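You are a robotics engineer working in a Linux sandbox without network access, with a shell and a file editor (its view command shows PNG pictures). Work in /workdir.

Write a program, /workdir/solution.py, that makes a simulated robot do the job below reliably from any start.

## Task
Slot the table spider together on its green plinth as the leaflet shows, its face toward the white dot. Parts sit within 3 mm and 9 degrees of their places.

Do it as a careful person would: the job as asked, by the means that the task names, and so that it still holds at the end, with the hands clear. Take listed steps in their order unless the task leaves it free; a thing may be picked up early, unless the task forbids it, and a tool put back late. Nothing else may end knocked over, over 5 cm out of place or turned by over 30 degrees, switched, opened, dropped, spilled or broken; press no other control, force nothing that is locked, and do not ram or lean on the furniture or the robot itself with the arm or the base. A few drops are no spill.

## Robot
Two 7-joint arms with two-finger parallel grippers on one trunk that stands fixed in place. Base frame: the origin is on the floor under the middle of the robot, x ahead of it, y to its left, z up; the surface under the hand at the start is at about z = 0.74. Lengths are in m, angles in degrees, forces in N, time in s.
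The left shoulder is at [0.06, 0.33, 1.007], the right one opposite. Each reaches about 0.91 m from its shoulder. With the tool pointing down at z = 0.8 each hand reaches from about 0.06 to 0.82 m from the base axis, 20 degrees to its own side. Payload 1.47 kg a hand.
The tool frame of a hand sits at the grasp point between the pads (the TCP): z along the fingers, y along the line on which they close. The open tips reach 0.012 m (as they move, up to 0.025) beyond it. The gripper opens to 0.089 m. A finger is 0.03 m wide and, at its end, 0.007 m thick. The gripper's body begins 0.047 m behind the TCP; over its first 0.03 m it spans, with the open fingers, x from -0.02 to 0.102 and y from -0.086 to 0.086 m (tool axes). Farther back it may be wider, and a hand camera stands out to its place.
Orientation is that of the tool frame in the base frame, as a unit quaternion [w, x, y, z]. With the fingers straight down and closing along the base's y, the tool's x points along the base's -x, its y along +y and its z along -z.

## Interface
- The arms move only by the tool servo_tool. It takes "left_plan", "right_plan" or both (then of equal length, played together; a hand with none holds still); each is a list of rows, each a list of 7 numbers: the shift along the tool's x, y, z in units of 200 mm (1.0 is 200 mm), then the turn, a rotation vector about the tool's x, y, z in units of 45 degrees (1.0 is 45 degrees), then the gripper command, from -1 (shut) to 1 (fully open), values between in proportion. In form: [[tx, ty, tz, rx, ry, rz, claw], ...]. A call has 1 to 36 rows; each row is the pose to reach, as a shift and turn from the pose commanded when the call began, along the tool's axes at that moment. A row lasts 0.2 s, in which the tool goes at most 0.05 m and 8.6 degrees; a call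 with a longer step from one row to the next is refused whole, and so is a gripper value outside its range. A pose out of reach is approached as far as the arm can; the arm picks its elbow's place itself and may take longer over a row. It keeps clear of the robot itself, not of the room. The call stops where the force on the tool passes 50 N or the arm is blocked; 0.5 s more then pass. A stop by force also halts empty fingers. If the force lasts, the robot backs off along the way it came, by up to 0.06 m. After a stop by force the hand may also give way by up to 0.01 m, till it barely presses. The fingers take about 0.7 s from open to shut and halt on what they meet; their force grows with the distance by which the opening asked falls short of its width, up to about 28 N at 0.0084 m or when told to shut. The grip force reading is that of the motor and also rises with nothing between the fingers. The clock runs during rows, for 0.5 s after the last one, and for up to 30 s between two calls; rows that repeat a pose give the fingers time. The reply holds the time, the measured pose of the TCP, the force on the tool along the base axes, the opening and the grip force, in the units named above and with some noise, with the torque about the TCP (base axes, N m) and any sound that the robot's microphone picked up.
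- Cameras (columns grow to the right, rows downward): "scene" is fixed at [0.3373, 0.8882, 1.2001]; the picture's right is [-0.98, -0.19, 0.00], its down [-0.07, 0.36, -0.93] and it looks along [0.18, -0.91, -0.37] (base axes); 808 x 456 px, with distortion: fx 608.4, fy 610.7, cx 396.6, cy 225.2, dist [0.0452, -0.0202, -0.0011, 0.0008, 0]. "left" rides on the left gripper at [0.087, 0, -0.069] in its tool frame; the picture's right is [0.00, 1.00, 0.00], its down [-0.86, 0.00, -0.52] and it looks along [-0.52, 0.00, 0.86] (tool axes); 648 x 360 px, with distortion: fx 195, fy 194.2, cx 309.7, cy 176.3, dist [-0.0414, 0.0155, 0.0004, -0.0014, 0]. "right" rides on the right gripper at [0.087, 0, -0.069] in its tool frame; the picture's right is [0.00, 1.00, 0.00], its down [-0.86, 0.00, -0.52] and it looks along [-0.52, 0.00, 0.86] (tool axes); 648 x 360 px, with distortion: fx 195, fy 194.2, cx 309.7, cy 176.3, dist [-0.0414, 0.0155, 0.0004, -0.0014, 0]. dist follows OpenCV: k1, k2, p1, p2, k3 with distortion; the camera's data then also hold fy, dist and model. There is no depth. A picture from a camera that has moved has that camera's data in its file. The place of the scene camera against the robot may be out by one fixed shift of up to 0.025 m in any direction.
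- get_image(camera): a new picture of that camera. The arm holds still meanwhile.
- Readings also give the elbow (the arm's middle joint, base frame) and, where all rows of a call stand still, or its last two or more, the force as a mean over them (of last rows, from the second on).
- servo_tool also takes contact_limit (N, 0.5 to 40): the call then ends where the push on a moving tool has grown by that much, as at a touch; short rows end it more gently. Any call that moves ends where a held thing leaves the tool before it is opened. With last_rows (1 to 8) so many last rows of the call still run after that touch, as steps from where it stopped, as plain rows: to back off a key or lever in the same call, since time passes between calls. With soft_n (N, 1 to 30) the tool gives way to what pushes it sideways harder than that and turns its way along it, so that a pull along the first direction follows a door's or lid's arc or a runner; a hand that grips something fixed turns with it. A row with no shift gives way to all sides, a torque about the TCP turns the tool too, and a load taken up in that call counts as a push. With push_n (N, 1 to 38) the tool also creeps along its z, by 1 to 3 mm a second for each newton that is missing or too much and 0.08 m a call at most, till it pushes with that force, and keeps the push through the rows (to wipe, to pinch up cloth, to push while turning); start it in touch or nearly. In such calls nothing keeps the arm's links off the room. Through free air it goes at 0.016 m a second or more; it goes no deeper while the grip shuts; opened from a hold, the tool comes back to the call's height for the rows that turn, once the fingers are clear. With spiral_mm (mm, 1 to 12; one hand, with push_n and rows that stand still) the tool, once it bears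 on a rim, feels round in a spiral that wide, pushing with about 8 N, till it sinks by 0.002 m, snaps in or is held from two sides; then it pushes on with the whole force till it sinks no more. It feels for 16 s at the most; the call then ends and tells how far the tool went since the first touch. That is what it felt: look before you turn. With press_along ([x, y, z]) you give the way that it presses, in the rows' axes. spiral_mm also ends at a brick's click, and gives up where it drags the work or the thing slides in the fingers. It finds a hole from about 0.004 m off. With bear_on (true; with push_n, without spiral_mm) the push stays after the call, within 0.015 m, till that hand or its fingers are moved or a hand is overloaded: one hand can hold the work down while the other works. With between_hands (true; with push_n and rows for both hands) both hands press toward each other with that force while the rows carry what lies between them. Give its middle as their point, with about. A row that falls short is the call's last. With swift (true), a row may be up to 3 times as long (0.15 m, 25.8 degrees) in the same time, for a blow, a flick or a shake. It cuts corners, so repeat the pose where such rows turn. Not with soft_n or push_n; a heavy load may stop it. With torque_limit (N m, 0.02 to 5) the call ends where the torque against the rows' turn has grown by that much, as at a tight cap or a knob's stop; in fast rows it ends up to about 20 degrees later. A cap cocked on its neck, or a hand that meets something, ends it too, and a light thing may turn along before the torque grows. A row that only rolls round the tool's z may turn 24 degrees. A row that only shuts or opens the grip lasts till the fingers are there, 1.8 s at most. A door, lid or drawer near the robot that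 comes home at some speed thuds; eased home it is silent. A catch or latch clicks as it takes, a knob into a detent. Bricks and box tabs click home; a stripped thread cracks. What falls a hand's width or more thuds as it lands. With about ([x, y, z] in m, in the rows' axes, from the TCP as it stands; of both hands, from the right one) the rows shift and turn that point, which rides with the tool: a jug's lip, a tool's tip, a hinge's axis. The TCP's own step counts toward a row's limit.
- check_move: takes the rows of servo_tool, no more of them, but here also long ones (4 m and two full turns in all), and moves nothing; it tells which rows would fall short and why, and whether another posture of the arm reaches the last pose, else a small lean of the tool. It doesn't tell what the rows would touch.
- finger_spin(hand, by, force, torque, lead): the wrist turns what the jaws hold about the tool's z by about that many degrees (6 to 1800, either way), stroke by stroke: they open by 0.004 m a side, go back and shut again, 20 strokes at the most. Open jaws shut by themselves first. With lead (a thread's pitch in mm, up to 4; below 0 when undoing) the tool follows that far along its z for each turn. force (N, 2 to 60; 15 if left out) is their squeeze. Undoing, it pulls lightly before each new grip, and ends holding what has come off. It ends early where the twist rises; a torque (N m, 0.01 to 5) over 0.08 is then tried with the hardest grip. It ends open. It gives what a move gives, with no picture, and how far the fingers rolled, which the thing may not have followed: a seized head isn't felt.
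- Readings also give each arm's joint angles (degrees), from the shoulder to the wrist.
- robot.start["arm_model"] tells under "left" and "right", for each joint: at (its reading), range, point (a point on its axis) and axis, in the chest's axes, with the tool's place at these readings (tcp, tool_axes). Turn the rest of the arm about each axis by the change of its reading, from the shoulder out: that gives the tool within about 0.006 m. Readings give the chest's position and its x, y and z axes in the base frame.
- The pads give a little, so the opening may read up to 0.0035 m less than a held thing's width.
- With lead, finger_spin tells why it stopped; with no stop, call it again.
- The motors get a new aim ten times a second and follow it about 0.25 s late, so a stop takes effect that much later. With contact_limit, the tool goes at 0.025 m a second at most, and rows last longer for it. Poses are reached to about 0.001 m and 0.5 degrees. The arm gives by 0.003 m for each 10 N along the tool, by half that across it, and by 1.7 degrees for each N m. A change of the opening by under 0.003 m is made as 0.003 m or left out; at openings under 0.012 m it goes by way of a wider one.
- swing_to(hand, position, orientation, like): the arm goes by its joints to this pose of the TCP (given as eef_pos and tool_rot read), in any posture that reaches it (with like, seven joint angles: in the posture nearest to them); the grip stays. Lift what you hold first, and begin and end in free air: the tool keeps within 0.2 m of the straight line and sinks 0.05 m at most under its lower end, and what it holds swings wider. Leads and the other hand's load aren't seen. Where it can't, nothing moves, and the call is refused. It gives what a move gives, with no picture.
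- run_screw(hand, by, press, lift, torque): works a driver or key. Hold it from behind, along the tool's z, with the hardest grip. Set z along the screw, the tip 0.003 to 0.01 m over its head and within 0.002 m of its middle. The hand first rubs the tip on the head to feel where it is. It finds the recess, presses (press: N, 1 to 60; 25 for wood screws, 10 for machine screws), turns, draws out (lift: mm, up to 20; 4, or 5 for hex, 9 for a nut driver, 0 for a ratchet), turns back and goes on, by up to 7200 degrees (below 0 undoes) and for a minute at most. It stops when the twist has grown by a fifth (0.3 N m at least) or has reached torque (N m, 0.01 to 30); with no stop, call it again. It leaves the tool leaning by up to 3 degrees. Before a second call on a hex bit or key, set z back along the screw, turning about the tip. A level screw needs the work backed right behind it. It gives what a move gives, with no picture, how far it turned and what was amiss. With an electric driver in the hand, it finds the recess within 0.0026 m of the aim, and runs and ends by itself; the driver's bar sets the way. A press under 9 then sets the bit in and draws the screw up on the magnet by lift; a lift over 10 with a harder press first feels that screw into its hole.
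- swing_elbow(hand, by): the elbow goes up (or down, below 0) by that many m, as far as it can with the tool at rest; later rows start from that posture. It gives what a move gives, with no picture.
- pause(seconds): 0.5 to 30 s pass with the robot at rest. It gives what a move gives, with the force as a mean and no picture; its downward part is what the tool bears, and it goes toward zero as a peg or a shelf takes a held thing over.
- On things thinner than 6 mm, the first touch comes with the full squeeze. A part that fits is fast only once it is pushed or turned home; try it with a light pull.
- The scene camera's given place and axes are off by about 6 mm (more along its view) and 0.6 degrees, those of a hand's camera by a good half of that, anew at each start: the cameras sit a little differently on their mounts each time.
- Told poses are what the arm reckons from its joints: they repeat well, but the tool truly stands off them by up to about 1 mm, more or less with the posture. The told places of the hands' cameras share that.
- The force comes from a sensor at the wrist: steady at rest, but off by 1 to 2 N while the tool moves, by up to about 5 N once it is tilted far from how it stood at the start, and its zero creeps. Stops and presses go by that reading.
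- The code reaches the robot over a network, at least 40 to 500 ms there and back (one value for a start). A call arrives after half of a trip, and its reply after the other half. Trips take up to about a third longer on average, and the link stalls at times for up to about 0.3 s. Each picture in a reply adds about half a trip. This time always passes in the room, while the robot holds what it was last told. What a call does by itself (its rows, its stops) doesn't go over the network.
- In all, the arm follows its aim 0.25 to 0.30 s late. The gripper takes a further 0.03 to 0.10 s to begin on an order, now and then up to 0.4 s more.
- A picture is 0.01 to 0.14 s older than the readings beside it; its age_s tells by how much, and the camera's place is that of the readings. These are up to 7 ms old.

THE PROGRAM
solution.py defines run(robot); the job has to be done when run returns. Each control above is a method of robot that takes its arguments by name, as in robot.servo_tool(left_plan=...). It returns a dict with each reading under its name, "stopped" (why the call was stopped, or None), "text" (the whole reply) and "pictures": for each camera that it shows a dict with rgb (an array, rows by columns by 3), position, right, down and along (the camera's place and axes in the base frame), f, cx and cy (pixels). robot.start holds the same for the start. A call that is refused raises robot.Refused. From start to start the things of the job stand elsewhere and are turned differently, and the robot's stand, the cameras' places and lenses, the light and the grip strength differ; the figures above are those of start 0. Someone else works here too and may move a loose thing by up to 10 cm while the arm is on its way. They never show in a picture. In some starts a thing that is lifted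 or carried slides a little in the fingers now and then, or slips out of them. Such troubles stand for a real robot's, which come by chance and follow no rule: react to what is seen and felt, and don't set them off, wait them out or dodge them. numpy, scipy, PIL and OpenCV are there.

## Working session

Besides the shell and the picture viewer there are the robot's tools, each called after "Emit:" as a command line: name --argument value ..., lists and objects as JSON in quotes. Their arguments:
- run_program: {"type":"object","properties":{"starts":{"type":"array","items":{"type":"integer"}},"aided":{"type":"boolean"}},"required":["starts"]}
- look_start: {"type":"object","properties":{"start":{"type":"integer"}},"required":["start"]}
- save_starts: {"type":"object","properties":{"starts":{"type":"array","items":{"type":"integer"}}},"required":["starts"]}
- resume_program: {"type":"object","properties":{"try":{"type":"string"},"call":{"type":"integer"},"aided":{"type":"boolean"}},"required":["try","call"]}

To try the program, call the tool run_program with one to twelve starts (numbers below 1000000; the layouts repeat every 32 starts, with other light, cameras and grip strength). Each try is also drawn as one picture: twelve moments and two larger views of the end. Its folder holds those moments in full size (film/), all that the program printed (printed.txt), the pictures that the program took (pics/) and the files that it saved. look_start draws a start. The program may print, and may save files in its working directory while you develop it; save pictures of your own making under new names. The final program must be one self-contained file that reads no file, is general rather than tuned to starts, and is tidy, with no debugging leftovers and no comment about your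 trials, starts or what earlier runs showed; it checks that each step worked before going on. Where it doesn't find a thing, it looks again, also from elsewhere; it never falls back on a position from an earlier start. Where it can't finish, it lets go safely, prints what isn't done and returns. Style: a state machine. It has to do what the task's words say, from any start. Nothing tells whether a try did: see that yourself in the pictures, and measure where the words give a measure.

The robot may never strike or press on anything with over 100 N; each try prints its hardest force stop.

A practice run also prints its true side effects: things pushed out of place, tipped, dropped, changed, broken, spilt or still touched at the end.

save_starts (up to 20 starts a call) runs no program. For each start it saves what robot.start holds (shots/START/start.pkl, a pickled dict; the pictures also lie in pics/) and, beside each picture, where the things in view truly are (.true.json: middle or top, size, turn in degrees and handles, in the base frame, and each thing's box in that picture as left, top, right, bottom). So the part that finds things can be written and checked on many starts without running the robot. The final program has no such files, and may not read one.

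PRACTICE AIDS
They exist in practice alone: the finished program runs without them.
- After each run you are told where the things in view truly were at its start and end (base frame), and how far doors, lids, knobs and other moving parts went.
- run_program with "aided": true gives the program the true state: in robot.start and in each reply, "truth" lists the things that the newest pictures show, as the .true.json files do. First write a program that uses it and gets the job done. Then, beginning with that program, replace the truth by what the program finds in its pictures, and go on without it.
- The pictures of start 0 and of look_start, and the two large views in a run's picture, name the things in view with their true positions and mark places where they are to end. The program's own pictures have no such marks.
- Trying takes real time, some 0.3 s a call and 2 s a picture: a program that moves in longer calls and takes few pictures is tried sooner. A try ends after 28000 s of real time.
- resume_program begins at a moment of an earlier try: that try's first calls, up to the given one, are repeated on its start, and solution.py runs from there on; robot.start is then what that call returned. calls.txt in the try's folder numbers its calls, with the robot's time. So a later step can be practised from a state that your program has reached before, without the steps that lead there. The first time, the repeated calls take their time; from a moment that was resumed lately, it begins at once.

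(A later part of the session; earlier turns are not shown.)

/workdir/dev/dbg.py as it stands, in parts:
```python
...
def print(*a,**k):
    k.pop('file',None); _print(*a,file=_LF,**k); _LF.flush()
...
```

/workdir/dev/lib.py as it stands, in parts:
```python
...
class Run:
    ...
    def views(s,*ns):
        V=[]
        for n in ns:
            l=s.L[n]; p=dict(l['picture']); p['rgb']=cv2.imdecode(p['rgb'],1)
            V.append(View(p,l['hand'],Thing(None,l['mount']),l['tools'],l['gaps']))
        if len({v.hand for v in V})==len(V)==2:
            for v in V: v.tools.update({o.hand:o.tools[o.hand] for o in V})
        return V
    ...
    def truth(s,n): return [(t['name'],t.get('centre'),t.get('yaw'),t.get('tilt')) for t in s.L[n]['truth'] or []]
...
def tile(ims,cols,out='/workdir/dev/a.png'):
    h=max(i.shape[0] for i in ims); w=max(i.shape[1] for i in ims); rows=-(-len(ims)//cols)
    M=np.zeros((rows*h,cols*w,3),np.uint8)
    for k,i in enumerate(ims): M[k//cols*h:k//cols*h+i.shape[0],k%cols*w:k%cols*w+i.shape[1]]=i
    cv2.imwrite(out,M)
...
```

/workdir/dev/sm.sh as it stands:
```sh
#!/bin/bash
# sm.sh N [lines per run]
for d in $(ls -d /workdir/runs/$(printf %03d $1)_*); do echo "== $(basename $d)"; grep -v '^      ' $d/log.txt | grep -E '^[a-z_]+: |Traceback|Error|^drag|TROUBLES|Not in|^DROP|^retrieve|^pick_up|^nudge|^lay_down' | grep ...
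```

Emit:
run_program --starts '[25,27,29,16]' --aided true

```text
start 25: the program ran to its end; ended at 1292 s after 588 calls; force stops 0; side effects: none; picture: runs/027_start25/film.png
truly, at the start (base frame, m): web plinth middle [0.651, 0.015, 0.747], turned -95.0 degrees; spider spine middle [0.738, -0.265, 0.78], turned -90.0 degrees; spider face middle [0.563, -0.269, 0.771], turned -90.0 degrees; short leg pair middle [0.523, 0.332, 0.786], turned -92.0 degrees; long leg pair middle [0.657, 0.288, 0.799], turned -92.0 degrees; long leg pair middle [0.737, 0.286, 0.799], turned -92.0 degrees; short leg pair middle [0.586, 0.25, 0.786], turned -92.0 degrees; small body disc middle [0.563, -0.349, 0.765], turned -90.0 degrees; medium body disc middle [0.564, -0.184, 0.773], turned -90.0 degrees; large body disc middle [0.643, -0.259, 0.78], turned -90.0 degrees; medium body disc middle [0.643, -0.354, 0.773], turned -90.0 degrees; small body disc middle [0.644, -0.174, 0.765], turned -90.0 degrees; disc rack middle [0.663, -0.264, 0.746], turned -90.0 degrees; leg rack middle [0.637, 0.289, 0.746], turned -92.0 degrees
truly, at the end (base frame, m): web plinth middle [0.661, -0.002, 0.747], turned -102.0 degrees; spider spine middle [0.662, -0.002, 0.78], turned -12.0 degrees; spider face middle [0.573, 0.016, 0.821], turned -102.0 degrees; short leg pair middle [0.592, 0.012, 0.796], turned -102.0 degrees; long leg pair middle [0.632, 0.004, 0.809], turned 78.0 degrees; long leg pair middle [0.612, 0.008, 0.809], turned -102.0 degrees; short leg pair middle [0.651, 0.0, 0.796], turned -102.0 degrees; small body disc middle [0.749, -0.02, 0.811], turned -102.0 degrees; medium body disc middle [0.73, -0.016, 0.817], turned -102.0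 degrees; large body disc middle [0.71, -0.012, 0.822], turned -102.0 degrees; medium body disc middle [0.69, -0.008, 0.817], turned -102.0 degrees; small body disc middle [0.671, -0.004, 0.811], turned -102.0 degrees; leg rack middle [0.637, 0.289, 0.746], turned -92.0 degrees; disc rack middle [0.663, -0.264, 0.746], turned -90.0 degrees; red flat plug middle [0.74, -0.474, 0.745], turned -180.0 degrees
TROUBLES 9 seated 11

start 27: the program ran to its end; ended at 1551 s after 645 calls; force stops 0; side effects: none; picture: runs/027_start27/film.png
truly, at the start (base frame, m): web plinth middle [0.588, 0.01, 0.747], turned -93.0 degrees; spider spine middle [0.73, -0.275, 0.78], turned -92.0 degrees; spider face middle [0.555, -0.272, 0.771], turned -92.0 degrees; short leg pair middle [0.511, 0.326, 0.786], turned -90.0 degrees; long leg pair middle [0.646, 0.286, 0.799], turned -90.0 degrees; long leg pair middle [0.726, 0.286, 0.799], turned -90.0 degrees; short leg pair middle [0.576, 0.246, 0.786], turned -90.0 degrees; small body disc middle [0.552, -0.352, 0.765], turned -92.0 degrees; medium body disc middle [0.559, -0.187, 0.773], turned -92.0 degrees; large body disc middle [0.635, -0.265, 0.78], turned -92.0 degrees; medium body disc middle [0.632, -0.36, 0.773], turned -92.0 degrees; small body disc middle [0.639, -0.18, 0.765], turned -92.0 degrees; leg rack middle [0.626, 0.286, 0.746], turned -90.0 degrees; white flat plug middle [0.74, -0.734, 0.745], turned -180.0 degrees; red lead middle [0.76, -0.589, 0.742]; red flat plug middle [0.74, -0.474, 0.745], turned -180.0 degrees
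truly, at the end (base frame, m): web plinth middle [0.591, 0.007, 0.747], turned -93.0 degrees; spider spine middle [0.592, 0.007, 0.78], turned -3.0 degrees; spider face middle [0.501, 0.011, 0.821], turned -92.0 degrees; short leg pair middle [0.521, 0.01, 0.796], turned -93.0 degrees; long leg pair middle [0.561, 0.008, 0.809], turned -93.0 degrees; long leg pair middle [0.541, 0.009, 0.809], turned -93.0 degrees; short leg pair middle [0.581, 0.007, 0.796], turned -90.0 degrees; small body disc middle [0.601, 0.006, 0.811], turned 88.0 degrees; medium body disc middle [0.661, 0.003, 0.817], turned -93.0 degrees; large body disc middle [0.641, 0.004, 0.822], turned -93.0 degrees; medium body disc middle [0.621, 0.005, 0.817], turned -93.0 degrees; small body disc middle [0.681, 0.002, 0.811], turned -93.0 degrees; leg rack middle [0.626, 0.286, 0.746], turned -90.0 degrees; disc rack middle [0.655, -0.271, 0.746], turned -92.0 degrees; red flat plug middle [0.74, -0.474, 0.745], turned -180.0 degrees
TROUBLES 10 seated 11

start 29: the program ran to its end; ended at 1598 s after 523 calls; force stops 0; side effects: none; picture: runs/027_start29/film.png
truly, at the start (base frame, m): web plinth middle [0.582, 0.017, 0.747], turned -81.0 degrees; spider spine middle [0.66, -0.274, 0.78], turned -88.0 degrees; spider face middle [0.485, -0.284, 0.771], turned -88.0 degrees; short leg pair middle [0.471, 0.34, 0.786], turned -92.0 degrees; long leg pair middle [0.604, 0.295, 0.799], turned -92.0 degrees; long leg pair middle [0.684, 0.292, 0.799], turned -92.0 degrees; short leg pair middle [0.532, 0.257, 0.786], turned -92.0 degrees; small body disc middle [0.488, -0.364, 0.765], turned -88.0 degrees; medium body disc middle [0.482, -0.199, 0.773], turned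 -88.0 degrees; large body disc middle [0.565, -0.271, 0.78], turned -88.0 degrees; medium body disc middle [0.568, -0.366, 0.773], turned -88.0 degrees; small body disc middle [0.562, -0.186, 0.765], turned -88.0 degrees; disc rack middle [0.585, -0.276, 0.746], turned -88.0 degrees; leg rack middle [0.584, 0.295, 0.746], turned -92.0 degrees
truly, at the end (base frame, m): web plinth middle [0.582, 0.014, 0.747], turned -81.0 degrees; spider spine middle [0.582, 0.014, 0.78], turned 9.0 degrees; spider face middle [0.485, -0.284, 0.771], turned -88.0 degrees; short leg pair middle [0.471, 0.34, 0.786], turned -92.0 degrees; long leg pair middle [0.604, 0.295, 0.799], turned -92.0 degrees; long leg pair middle [0.684, 0.292, 0.799], turned -92.0 degrees; short leg pair middle [0.532, 0.257, 0.786], turned -92.0 degrees; small body disc middle [0.67, 0.028, 0.811], turned -81.0 degrees; medium body disc middle [0.651, 0.025, 0.817], turned -81.0 degrees; medium body disc middle [0.568, -0.366, 0.773], turned -88.0 degrees; small body disc middle [0.562, -0.186, 0.765], turned -88.0 degrees; leg rack middle [0.584, 0.295, 0.746], turned -92.0 degrees; disc rack middle [0.585, -0.276, 0.746], turned -88.0 degrees; red flat plug middle [0.69, -0.474, 0.745], turned -180.0 degrees; red round plug middle [0.73, -0.473, 0.746], turned 180.0 degrees
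TROUBLES 29 seated 3

start 16: the program ran to its end; ended at 1385 s after 662 calls; force stops 0; side effects: none; picture: runs/027_start16/film.png
truly, at the start (base frame, m): web plinth middle [0.675, -0.04, 0.747], turned -90.0 degrees; spider spine middle [0.739, -0.307, 0.78], turned -87.0 degrees; spider face middle [0.565, -0.319, 0.771], turned -87.0 degrees; short leg pair middle [0.524, 0.262, 0.786], turned -90.0 degrees; long leg pair middle [0.659, 0.223, 0.799], turned -90.0 degrees; long leg pair middle [0.739, 0.223, 0.799], turned -90.0 degrees; short leg pair middle [0.589, 0.182, 0.786], turned -90.0 degrees; small body disc middle [0.568, -0.399, 0.765], turned -87.0 degrees; medium body disc middle [0.561, -0.235, 0.773], turned -87.0 degrees; large body disc middle [0.644, -0.306, 0.78], turned -87.0 degrees; medium body disc middle [0.648, -0.401, 0.773], turned -87.0 degrees; small body disc middle [0.64, -0.221, 0.765], turned -87.0 degrees; leg rack middle [0.639, 0.223, 0.746], turned -90.0 degrees
truly, at the end (base frame, m): web plinth middle [0.678, -0.038, 0.747], turned -90.0 degrees; spider spine middle [0.679, -0.038, 0.78], turned 0.0 degrees; spider face middle [0.589, -0.038, 0.821], turned -90.0 degrees; short leg pair middle [0.609, -0.038, 0.796], turned -91.0 degrees; long leg pair middle [0.648, -0.038, 0.809], turned 90.0 degrees; long leg pair middle [0.628, -0.038, 0.809], turned -90.0 degrees; short leg pair middle [0.668, -0.038, 0.796], turned -90.0 degrees; small body disc middle [0.768, -0.039, 0.811], turned 90.0 degrees; medium body disc middle [0.748, -0.039, 0.817], turned -90.0 degrees; large body disc middle [0.728, -0.039, 0.822], turned -90.0 degrees; medium body disc middle [0.708, -0.038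, 0.817], turned -90.0 degrees; small body disc middle [0.688, -0.038, 0.811], turned -90.0 degrees; disc rack middle [0.663, -0.31, 0.746], turned -87.0 degrees; leg rack middle [0.639, 0.223, 0.746], turned -90.0 degrees
solution.py:1371: UserWarning: Gimbal lock detected. Setting third angle to zero since it is not possible to uniquely determine all angles.
  state = state()
TROUBLES 10 seated 11
```

```bash
cd /workdir; sed -i "s/| grep -v 'forced drop'/| grep -v 'forced drop' | grep -v '^drag.*plinth'/" dev/sm.sh; bash dev/sm.sh 27 36 | sed -E "s/ \('\[[^]]*\]'//; s/ leg pair| disc//" | cut -c1-130
```

```text
== 027_start16
DROP 0 spine 0.69 [0.6955, -0.1398, 0.9533]
retrieve n=46 spine true [0.658, -0.159, 0.755], -60.0, 90)]) 
pick_up n=46 spine right w25.0 play 12 tilt 0 then hand_over 
DROP 1 small 0.99 [0.6914, -0.0564, 0.9293]
retrieve n=132 small true [0.665, -0.159, 0.754], -176.0, 90)]) 
pick_up n=132 small right w41.9 play 12 tilt 1 then hand_over 
DROP 3 large 0.87 [0.6484, -0.0725, 0.9554]
retrieve n=221 large true [0.65, -0.095, 0.789], -96.0, 28)]) 
pick_up n=221 large right w4.0 play 12 tilt 2 then lay_down 
lay_down n=227 large 
retrieve n=244 large true [0.704, -0.313, 0.755], 123.0, 90)]) 
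pick_up n=244 large right w73.9 play 12 tilt 0 then hand_over 
DROP 4 medium 0.9 [0.6317, -0.0729, 0.9423]
retrieve n=305 medium true [0.64, -0.085, 0.782], -91.0, 81)]) 
pick_up n=305 medium right w4.0 play 12 tilt 10 then lay_down 
lay_down n=311 medium 
retrieve n=329 medium true [0.711, -0.303, 0.755], 135.0, 90)]) 
pick_up n=329 medium right w59.9 play 12 tilt 0 then hand_over 
pick_up: the medium has moved
retrieve n=345 medium true [0.656, -0.281, 0.755], 127.0, 90)]) 
pick_up n=345 medium right w59.9 play 12 tilt 0 then hand_over 
DROP 6 short 0.7 [0.5889, 0.0293, 0.9664]
retrieve n=435 short true [0.589, 0.033, 0.795], -90.0, 0)]) 
pick_up n=435 short left w4.0 play 24 tilt 1 then carry 
DROP 7 long 0.55 [0.6174, 0.0921, 0.966]
retrieve n=489 long true [0.685, 0.119, 0.755], -91.0, 90)]) 
pick_up n=489 long right w7.4 play 12 tilt 15 then hand_over 
DROP 10 face 0.54 [0.5422, -0.2038, 0.9382]
retrieve n=616 face true [0.548, -0.234, 0.78], -89.0, 0)]) 
pick_up n=616 face right w4.0 play 24 tilt 0 then carry 
Not in place: small, medium disc
TROUBLES 10 seated 11 cpu 215
== 027_start25
DROP 0 spine 0.52 [0.6991, -0.1502, 0.9519]
retrieve n=44 spine true [0.663, -0.171, 0.781], -90.0, 67)]) 
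pick_up n=44 spine right w23.7 play 12 tilt 25 then hand_over 
DROP 3 large 0.82 [0.6304, -0.0403, 0.9567]
retrieve n=174 large true [0.592, -0.044, 0.754], -95.0, 90)]) 
pick_up n=174 large right w71.9 play 12 tilt 30 then lay_down 
lay_down n=181 large 
retrieve n=197 large true [0.72, -0.261, 0.755], 180.0, 90)]) 
pick_up n=197 large right w73.9 play 12 tilt 0 then hand_over 
DROP 4 medium 0.66 [0.6218, -0.145, 0.9425]
retrieve n=260 medium true [0.625, -0.171, 0.782], -93.0, 0)]) 
pick_up n=260 medium right w4.0 play 24 tilt 1 then carry 
carry: SLIP right row 4
retrieve n=304 small true [0.598, -0.162, 0.755], -142.0, 90)]) 
pick_up n=304 small right w41.9 play 12 tilt 0 then hand_over 
DROP 6 short 0.62 [0.5773, 0.1153, 0.9669]
retrieve n=367 short true [0.579, 0.131, 0.795], -93.0, 1)]) 
pick_up n=367 short left w4.0 play 24 tilt 1 then carry 
DROP 7 long 0.94 [0.5491, -0.0005, 0.9655]
retrieve n=411 long true [0.558, 0.022, 0.801], -94.0, 4)]) 
pick_up n=411 long right w7.9 play 12 tilt 60 then hand_over 
DROP 9 short 0.59 [0.5173, 0.1574, 0.9656]
retrieve n=497 short true [0.518, 0.155, 0.795], -95.0, 0)]) 
pick_up n=497 short left w4.0 play 24 tilt 1 then carry 
carry: SLIP right row 9
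retrieve n=542 face true [0.563, -0.269, 0.771], -90.0, 1)]) 
pick_up n=542 face right w4.0 play 24 tilt 1 then carry 
TROUBLES 9 seated 11 cpu 169
== 027_start27
DROP 0 spine 0.75 [0.628, -0.0814, 0.9534]
retrieve n=44 spine true [0.656, -0.136, 0.762], -14.0, 72)]) 
pick_up n=44 spine left w25.0 play 12 tilt 19 then hand_over 
DROP 1 small 0.81 [0.6542, -0.0638, 0.9297]
retrieve n=115 small true [0.655, -0.179, 0.755], -91.0, 90)]) 
pick_up n=115 small right w40.6 play 12 tilt 0 then lay_down 
lay_down n=124 small 
retrieve n=141 small true [0.506, -0.07, 0.754], -91.0, 90)]) 
pick_up n=141 small right w41.9 play 12 tilt 0 then hand_over 
DROP 4 medium 0.74 [0.621, -0.098, 0.9418]
retrieve n=266 medium true [0.625, -0.025, 0.781], 84.0, 162)]) 
pick_up n=266 medium right w4.0 play 12 tilt 30 then lay_down 
lay_down n=272 medium 
retrieve n=289 medium true [0.714, -0.26, 0.755], -13.0, 90)]) 
pick_up n=289 medium right w59.9 play 12 tilt 0 then hand_over 
pick: the fingers did not get the small
retrieve n=359 small true [0.64, -0.087, 0.773], -93.0, 0)]) 
pick_up n=359 small right w4.0 play 24 tilt 1 then carry 
DROP 5 small 0.77 [0.6052, -0.0088, 0.93]
retrieve n=380 small true [0.646, -0.053, 0.754], -125.0, 90)]) 
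pick_up n=380 small right w42.0 play 12 tilt 15 then lay_down 
lay_down n=387 small 
retrieve n=404 small true [0.638, -0.188, 0.755], 38.0, 90)]) 
pick_up n=404 small right w42.0 play 12 tilt 0 then hand_over 
DROP 6 short 0.8 [0.578, 0.0579, 0.9668]
retrieve n=463 short true [0.579, 0.079, 0.788], -93.0, 6)]) 
pick_up n=463 short right w4.0 play 24 tilt 5 then carry 
DROP 8 long 0.78 [0.5877, 0.0781, 0.9663]
retrieve n=536 long true [0.616, 0.136, 0.755], -55.0, 90)]) 
pick_up n=536 long left w7.4 play 12 tilt 0 then hand_over 
TROUBLES 10 seated 11 cpu 241
== 027_start29
carry: SLIP right row 18
retrieve n=101 medium true [0.561, -0.09, 0.781], -85.0, 0)]) 
pick_up n=101 medium right w4.0 play 24 tilt 0 then carry 
DROP 3 large 0.65 [0.605, -0.0908, 0.9557]
search: cannot find the large
   (x3)
Not in place: large, medium disc, small disc, short leg pair, long leg pair, long leg pair, short leg pair, face
TROUBLES 29 seated 3 cpu 416
```

```bash
cd /workdir; grep -n "DROP 3" -A8 runs/027_start29/log.txt | cut -c1-200; python3 - <<'E'
exec(open('/workdir/dev/lib.py').read())
R=Run('27:29'); seen={}
for n in sorted(R.L):
    for t in R.truth(n):
        if 'large' in t[0]: seen.setdefault((tuple(t[1]),t[2],t[3]),[]).append(n)
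for k,v in seen.items(): print(k,v[:3],len(v))
E
tail -32 runs/027_start16/log.txt | cut -c1-250 | grep -A14 "^review"; ls runs/027_start29/film
```

```text
98:DROP 3 large disc 0.65 [0.605, -0.0908, 0.9557]
99-carry: the right hand did not arrive: forced drop
100-recover n=133 t=299.3 large disc      
101-calibrate n=135 t=308.4 large disc      
102-choose n=135 t=308.4       
103-search n=135 t=308.4 large disc      
104-      fit#145 track r+r+r+r+r 0.83 plint:0.96/985 plinth[0.9 -0.4 0.5 | 0.3 -0.0 0.1]
105-      fit#145 track r+r+r+r+r 0.95 disc :1.00/696 disc rack[-0.2 -0.3 -0.5 | -0.0 -0.0 0.1]
106-      fit#157 track l+l+l+l+l 0.93 plint:0.99/1253 plinth[-0.9 -1.8 -0.4 | -0.3 -0.1 0.4]
((0.565, -0.271, 0.78), -88.0, 0) [1, 2, 7] 53
((0.721, -0.662, 0.746), 100.0, 90) [137, 139, 141] 170
review n=648 t=1352.6 face      
      fit#659 track r+r+r+r+r 0.75 plint:0.98/882 large:0.67/581 long :0.56/1091 long :0.60/1107 plinth[-0.8 -0.2 0.6 | 0.1 -0.2 -0.4]
      fit#659 sits_right r+r+r+r+r 0.96 spine:0.96/599 spine[0.3 0.2 -0.1 | 0.1 -0.1 0.1]
      fit#659 sits_right r+r+r+r+r 0.79 small:0.79/324 small disc[0.1 0.4 2.9 | -0.9 0.3 0.1]
      fit#659 sits_right r+r+r+r+r 0.80 mediu:0.80/487 medium disc[-0.0 -0.2 3.9 | 0.7 -0.5 -0.1]
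      fit#659 sits_right r+r+r+r+r 0.74 large:0.74/587 large disc[-0.0 0.4 2.5 | 0.7 -0.3 0.1]
      fit#659 sits_right r+r+r+r+r 0.70 mediu:0.70/609 medium disc[0.1 -0.2 0.5 | -0.2 0.3 -0.4]
      fit#659 sits_right r+r+r+r+r 0.77 small:0.77/373 small disc[-0.1 -0.4 -0.2 | -0.4 -0.6 -0.6]
      fit#659 sits_right r+r+r+r+r 0.80 short:0.80/1004 short leg pair[-0.3 -0.5 0.2 | -0.5 -0.1 -0.3]
      fit#659 sits_right r+r+r+r+r 0.68 long :0.68/1120 long leg pair[-0.1 -0.6 1.0 | -0.1 -0.2 -0.4]
      fit#659 sits_right r+r+r+r+r 0.62 long :0.62/1101 long leg pair[0.0 0.6 0.4 | 0.3 -0.0 -0.2]
      fit#659 sits_right r+r+r+r+r 0.87 short:0.87/803 short leg pair[0.2 0.4 -0.4 | 0.2 0.1 -0.6]
      fit#659 sits_right r+r+r+r+r 0.94 face:0.94/492 face[0.4 0.4 -0.5 | 0.5 0.2 -0.7]
finish n=659 t=1371.5 face      
Not in place: small disc, medium disc
00_0s.png
01_40s.png
02_93s.png
03_139s.png
04_202s.png
05_306s.png
06_470s.png
07_695s.png
08_968s.png
09_1174s.png
10_1412s.png
11_1598s.png
```

View /workdir/runs/027_start29/film/11_1598s.png

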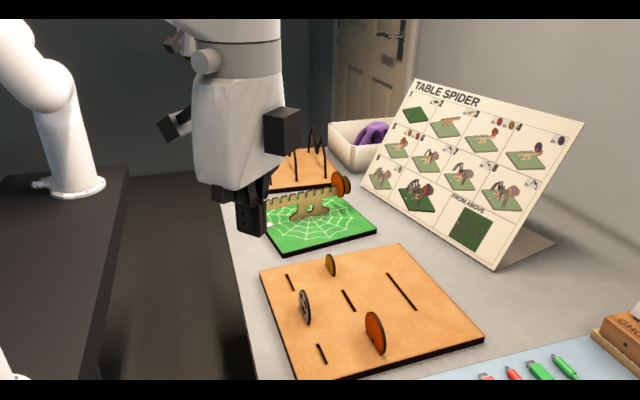

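```bash
cd /workdir; python3 - <<'E'
exec(open('/workdir/dev/lib.py').read())
import collections
D=collections.defaultdict(list)
for f in sorted(glob.glob('/workdir/shots/*/*.true.json')+glob.glob('/workdir/shots/*/pics/*.true.json')):
    j=json.load(open(f)); j=j if isinstance(j,list) else j.get('things',j)
    for t in j:
        if isinstance(t,dict) and ('centre' in t or 'top' in t): D[t['name']].append((*t.get('centre',t.get('top')),*(t.get('size') or [0,0,0])[:3]))
for k,v in D.items():
    v=np.array([x for x in v if len(x)==6]); print(k,len(v),v.min(0).round(2),v.max(0).round(2))
R=Run('27:29'); tile([np.ascontiguousarray(v.image[::-1,::-1,::-1].clip(0,255).astype(np.uint8)) for v in R.views(137,139,141,143)],2)
E
```

```text
web plinth 96 [ 0.57 -0.15  0.75  0.22  0.22  0.02] [0.74 0.07 0.75 0.22 0.22 0.02]
spider spine 96 [ 0.63 -0.42  0.78  0.2   0.    0.07] [ 0.79 -0.21  0.78  0.2   0.    0.07]
spider face 96 [ 0.45 -0.43  0.77  0.05  0.    0.05] [ 0.62 -0.21  0.77  0.05  0.    0.05]
short leg pair 192 [0.42 0.09 0.79 0.13 0.   0.08] [0.64 0.39 0.79 0.13 0.   0.08]
long leg pair 192 [0.56 0.13 0.8  0.2  0.   0.11] [0.79 0.35 0.8  0.2  0.   0.11]
small body disc 192 [ 0.45 -0.51  0.76  0.04  0.    0.04] [ 0.7  -0.12  0.76  0.04  0.    0.04]
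medium body disc 192 [ 0.45 -0.52  0.77  0.06  0.    0.06] [ 0.69 -0.12  0.77  0.06  0.    0.06]
large body disc 96 [ 0.53 -0.42  0.78  0.07  0.    0.07] [ 0.7  -0.2   0.78  0.07  0.    0.07]
leg rack 84 [0.54 0.13 0.75 0.26 0.29 0.01] [0.69 0.34 0.75 0.26 0.29 0.01]
disc rack 66 [ 0.55 -0.42  0.75  0.26  0.29  0.01] [ 0.69 -0.21  0.75  0.26  0.29  0.01]
purple baby t-shirt 3 [0.89 0.32 0.78 0.   0.   0.  ] [0.89 0.32 0.78 0.   0.   0.  ]
garment tub 3 [0.9  0.33 0.78 0.29 0.22 0.08] [0.9  0.33 0.78 0.29 0.22 0.08]
white flat plug 6 [ 0.74 -0.73  0.74  0.02  0.01  0.05] [ 0.79 -0.73  0.74  0.02  0.01  0.05]
red lead 6 [ 0.76 -0.59  0.74  0.    0.    0.  ] [ 0.81 -0.59  0.74  0.    0.    0.  ]
red flat plug 9 [ 0.64 -0.57  0.74  0.02  0.01  0.05] [ 0.74 -0.42  0.74  0.02  0.01  0.05]
spider leaflet 3 [ 0.86 -0.02  0.87  0.42  0.19  0.26] [ 0.86 -0.02  0.87  0.42  0.19  0.26]
```

View /workdir/dev/a.png

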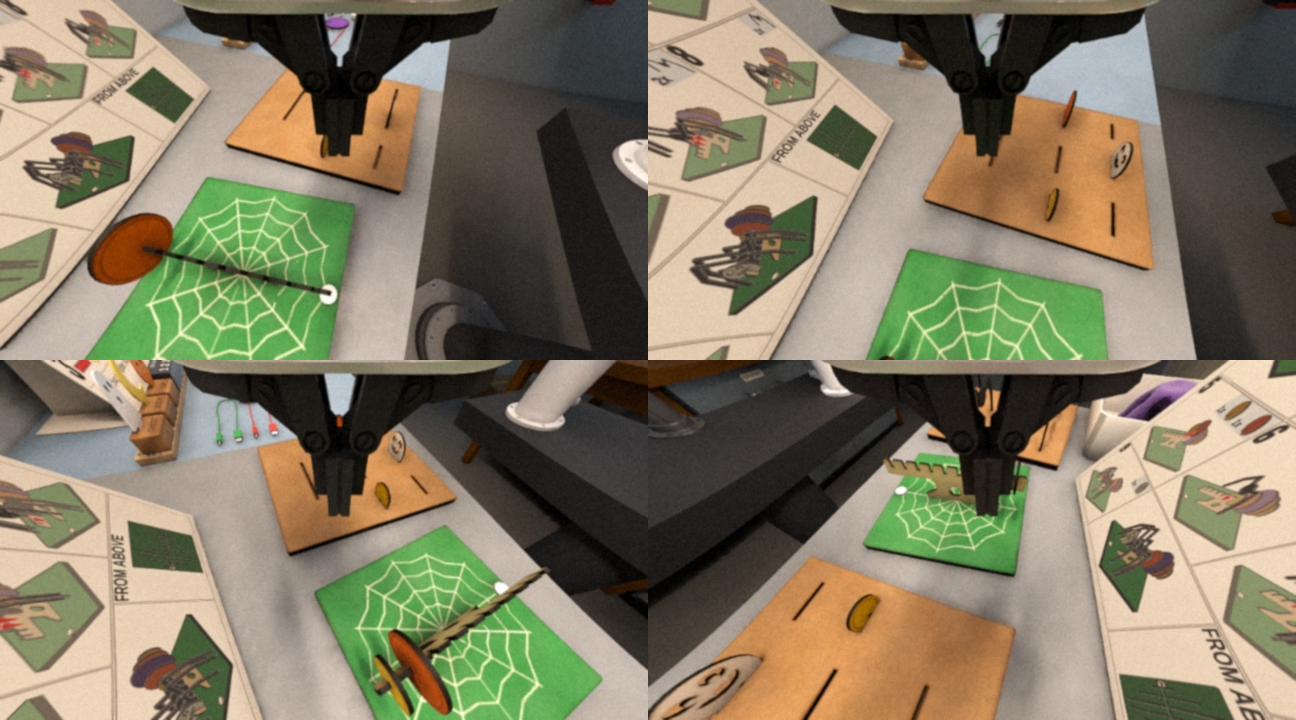

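```bash
cd /workdir; ls; wc -l src/*.py; cat build.sh; cat fb.sh; cat dev/force.py; cat dev/dbg.py
```

```text
build.sh
dev
fb.sh
pics
runs
shots
solution.py
src
start0
    66 src/p1_geometry.py
   192 src/p2_shapes.py
   329 src/p3_vision.py
   131 src/p3b_loose.py
   201 src/p4_arms.py
   286 src/p5_plan.py
   133 src/p6_bench.py
   573 src/p7_job.py
  1911 total
#!/bin/sh
cd /workdir; if [ "$1" = final ]; then cat src/p*.py > solution.py; else cat src/p*.py dev/dbg.py > solution.py; fi; python3 -c "import ast;ast.parse(open('solution.py').read())"; wc -l solution.py
#!/bin/sh
cd /workdir; ./build.sh; echo "RATE=$1; SEED=${2:-0}; MOST_TROUBLES=${3:-16}; ULOW=${4:-0}" >> solution.py; cat dev/force.py >> solution.py

# ---- practice only: open the fingers on the way, to rehearse the recovery
import random
_carry=Job.carry; _DONE=set(); _ARM=[None]
def _servo(**a):
    if _ARM[0] is not None:
        key=[k for k in a if k.endswith('_plan')][0]
        if key.startswith(JOB.plan.hand) and len(a[key])>4:
            u=_ARM[0]; _ARM[0]=None; i=int(u*(len(a[key])-1)); rows=[list(r) for r in a[key][:i+2]]
            for r in rows[i:]: r[6]=-0.72
            o=Spy.__getattr__(SPY,'servo_tool')(**{key:rows}); print('DROP',len(JOB.bench.seated),JOB.part.shape.name,round(u,2),o[key[:-5]+'_eef_pos'])
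            o=Spy.__getattr__(SPY,'servo_tool')(**{key:[[0,0,0,0,0,0,-1]]}); o['stopped']='forced drop'
            return o
    return Spy.__getattr__(SPY,'servo_tool')(**a)
def carry(self):
    k=len(self.bench.seated); SPY.servo_tool=_servo
    rng=random.Random(int(SPY.start['left_eef_pos'][0]*1e4)*100+k+SEED*7919+int(SPY.start['pictures']['scene']['cx']*1000))
    if k not in _DONE and rng.random()<RATE: _DONE.add(k); _ARM[0]=rng.uniform(ULOW,1)
    return _carry(self)
Job.carry=carry


# ======================= development wrapper =======================
import pickle,time,traceback,sys
np.set_printoptions(precision=2,suppress=True,linewidth=200)
LOG=[]; STATE=['']; OFFSET=[np.eye(4)]
JL=open('joints.txt','w'); _print=print; _LF=open('log.txt','w')
def print(*a,**k):
    k.pop('file',None); _print(*a,file=_LF,**k); _LF.flush()
def ps(T):
    e=Rotation.from_matrix(T[:3,:3]).as_euler('xyz',degrees=True); return f"[{T[0,3]*1000:.1f} {T[1,3]*1000:.1f} {T[2,3]*1000:.1f} | {e[0]:.1f} {e[1]:.1f} {e[2]:.1f}]"
class Spy:
    def __init__(s,r): s.r=r; s.start=r.start; s.Refused=r.Refused; s.last=r.start; s.truth=r.start.get('truth'); s.n=0; s.known={}
    def __getattr__(s,k):
        f=getattr(s.r,k)
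        def g(**a):
            o=f(**a); s.n+=1
            if 'left_eef_pos' in o: s.last=o
            if o.get('stopped') or 'sound' in o.get('text','') or 'heard' in o.get('text',''):
                h='left' if 'left_plan' in a else 'right'
                print('      #',s.n,k,h,np.array(o[h+'_eef_pos'])*1000,o[h+'_force'],o[h+'_finger_gap'],(o.get('stopped') or '')[:110],[l for l in o['text'].split('\n') if 'sound' in l or 'heard' in l or 'since' in l])
            if k=='servo_tool' and STATE[0] in('seat','stand_spine') and JOB.holder():
                h=JOB.holder(); P=JOB.part; T=frame(o[h+'_eef_pos'],Rotation.from_quat(np.roll(o[h+'_tool_rot'],-1)).as_matrix())
                e=to_step(inv(JOB.bench.plinth.pose@JOB.target()@shift(z=P.shape.slot_top))@T@OFFSET[0]@P.pose@shift(z=P.shape.slot_top))
                print('      @',s.n,(e[:3]*1000).round(1),e[3:].round(1),'F',(JOB.bench.plinth.pose@JOB.target())[:3,:3].T@o[h+'_force'])
            if k in('servo_tool','swing_to','swing_elbow'):
                JL.write(f"{s.n} {k} {[x for x in a if x!='hand']} L {o['left_joint angles']} {o['left_eef_pos']} R {o['right_joint angles']} {o['right_eef_pos']} {[l for l in o['text'].split(chr(10)) if not l.startswith(('left_','right_','clock','chest'))]}\n"); JL.flush()
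            if k=='get_image': s.truth=o.get('truth'); s.known.update({(t[0],round(t[1][0],2),round(t[1][1],2)):t for t in s.tr('')})
            return o
        return g
    def tr(s,*names):
        return [(t['name'],t['centre'],t.get('yaw'),t.get('tilt')) for t in s.truth or [] if any(n in t['name'] for n in names) and 'centre' in t]
_fit=fit
def fit(views,things,free,scene=(),reaches=(6,4,3,2,1.5)):
    before={t:t.pose for t in free}
    r=_fit(views,things,free,scene,reaches)
    who=sys._getframe(1).f_code.co_name
    ch=' '.join(f"{t.shape.name if t.shape else 'cam'}{ps(inv(before[t])@t.pose)}" for t in free if t.shape or len(free)<5 or t in JOB.arms.mount.values())
    low=' '.join(f"{t.shape.name[:5]}:{a:.2f}/{n}" for t,(a,n) in r.items() if a<0.7 or t in free)
    if (len(free)>1 or who not in('calibrate','look_together')) and who not in('rate','fit_afresh') and not(who=='follow_slide' and reaches[0]==3): print(f"      fit#{SPY.n} {who} {'+'.join(v.hand[0] for v in views)} {pooled(r):.2f} {low} {ch}")
    return r
_view=Arms.view
def view(self,hand,picture):
    v=_view(self,hand,picture)
    J=JOB.bench
    idx={t:i for i,t in enumerate(J.boards+J.parts)}
    LOG.append(dict(n=SPY.n,hand=hand,picture={k:x for k,x in picture.items()},mount=self.mount[hand].pose,tools=self.poses(),gaps=self.gaps(),truth=SPY.truth,
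        things=[(t.shape.name,t.pose,idx.get(t.bearer,t.bearer)) for t in J.boards+J.parts]))
    return v
Arms.view=view
def _wrap(name):
    f=getattr(Job,name)
    def g(self,*a):
        t0=time.process_time()
        print(f"{name} n={SPY.n} t={SPY.last['clock']}",self.part.shape.name if self.part and name!='choose' else '',(self.pull[0].shape.name,self.pull[1]) if name=='drag' else '',
              f"{self.plan.hand} cost {self.plan.cost:.1f}" if name=='pick' else '',
              (ps(self.part.pose),[t for t in SPY.known.values() if norm(np.subtract(t[1],apply(self.part.pose,self.part.shape.middle)))<0.012]) if name=='retrieve' else '',
              f"{self.pinch.hand} w{self.pinch.width*1000:.1f} play {self.pinch.play*1000:.0f} {ps(self.pinch.grasp)} tilt {tilt(self.part.pose@self.pinch.grasp):.0f} then {self.onward.__name__}" if name=='pick_up' else '',
              f"{self.touch[0]} {ps(self.touch[1])} tilt {tilt(self.touch[1]):.0f} way {self.touch[2]*1000}" if name=='nudge' else '',
              f"gap {self.arms.gaps()[self.pinch.hand]}" if name=='hand_over' else '')
        if name=='search': SPY.known={}
        STATE[0]=name
        if name in('seat','stand_spine'):
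            l=LOG[-2]; cam=tidy(frame(l['picture']['position'],np.array([l['picture'][k] for k in ('right','down','along')]).T))
            OFFSET[0]=inv(l['tools'][l['hand']])@cam@inv(CAMERA_IN_TOOL)
            c=apply(self.tool@self.part.pose,self.part.shape.middle)
            print('      HELD',ps(self.part.pose),[(((np.array(t[1])-c)*1000).round(1),t[3]) for t in SPY.tr('') if norm(np.subtract(t[1],c))<0.012])
        return f(self,*a)
    g.__name__=name; setattr(Job,name,g)
for _n in STATES if 'STATES' in globals() else 'survey calibrate choose drag pick carry measure align stand_spine seat release verify recover finish search retrieve pick_up nudge hand_over lay_down put_back review'.split(): _wrap(_n)
def run(robot):
    global SPY,JOB
    SPY=Spy(robot); JOB=Job(SPY)
    try: JOB.run()
    except Exception: print(traceback.format_exc()); _print(traceback.format_exc()[-600:])
    finally:
        for l in LOG: l['picture']['rgb']=cv2.imencode('.jpg',l['picture']['rgb'],[1,98,cv2.IMWRITE_JPEG_SAMPLING_FACTOR,cv2.IMWRITE_JPEG_SAMPLING_FACTOR_444])[1]
        pickle.dump(LOG,open('views.pkl','wb'))
        _print('TROUBLES',JOB.troubles,'seated',len(JOB.bench.seated))
        print('TROUBLES',JOB.troubles,'seated',len(JOB.bench.seated),'cpu',round(time.process_time()),'mounts',[ps(m.pose) for m in JOB.arms.mount.values()])
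```

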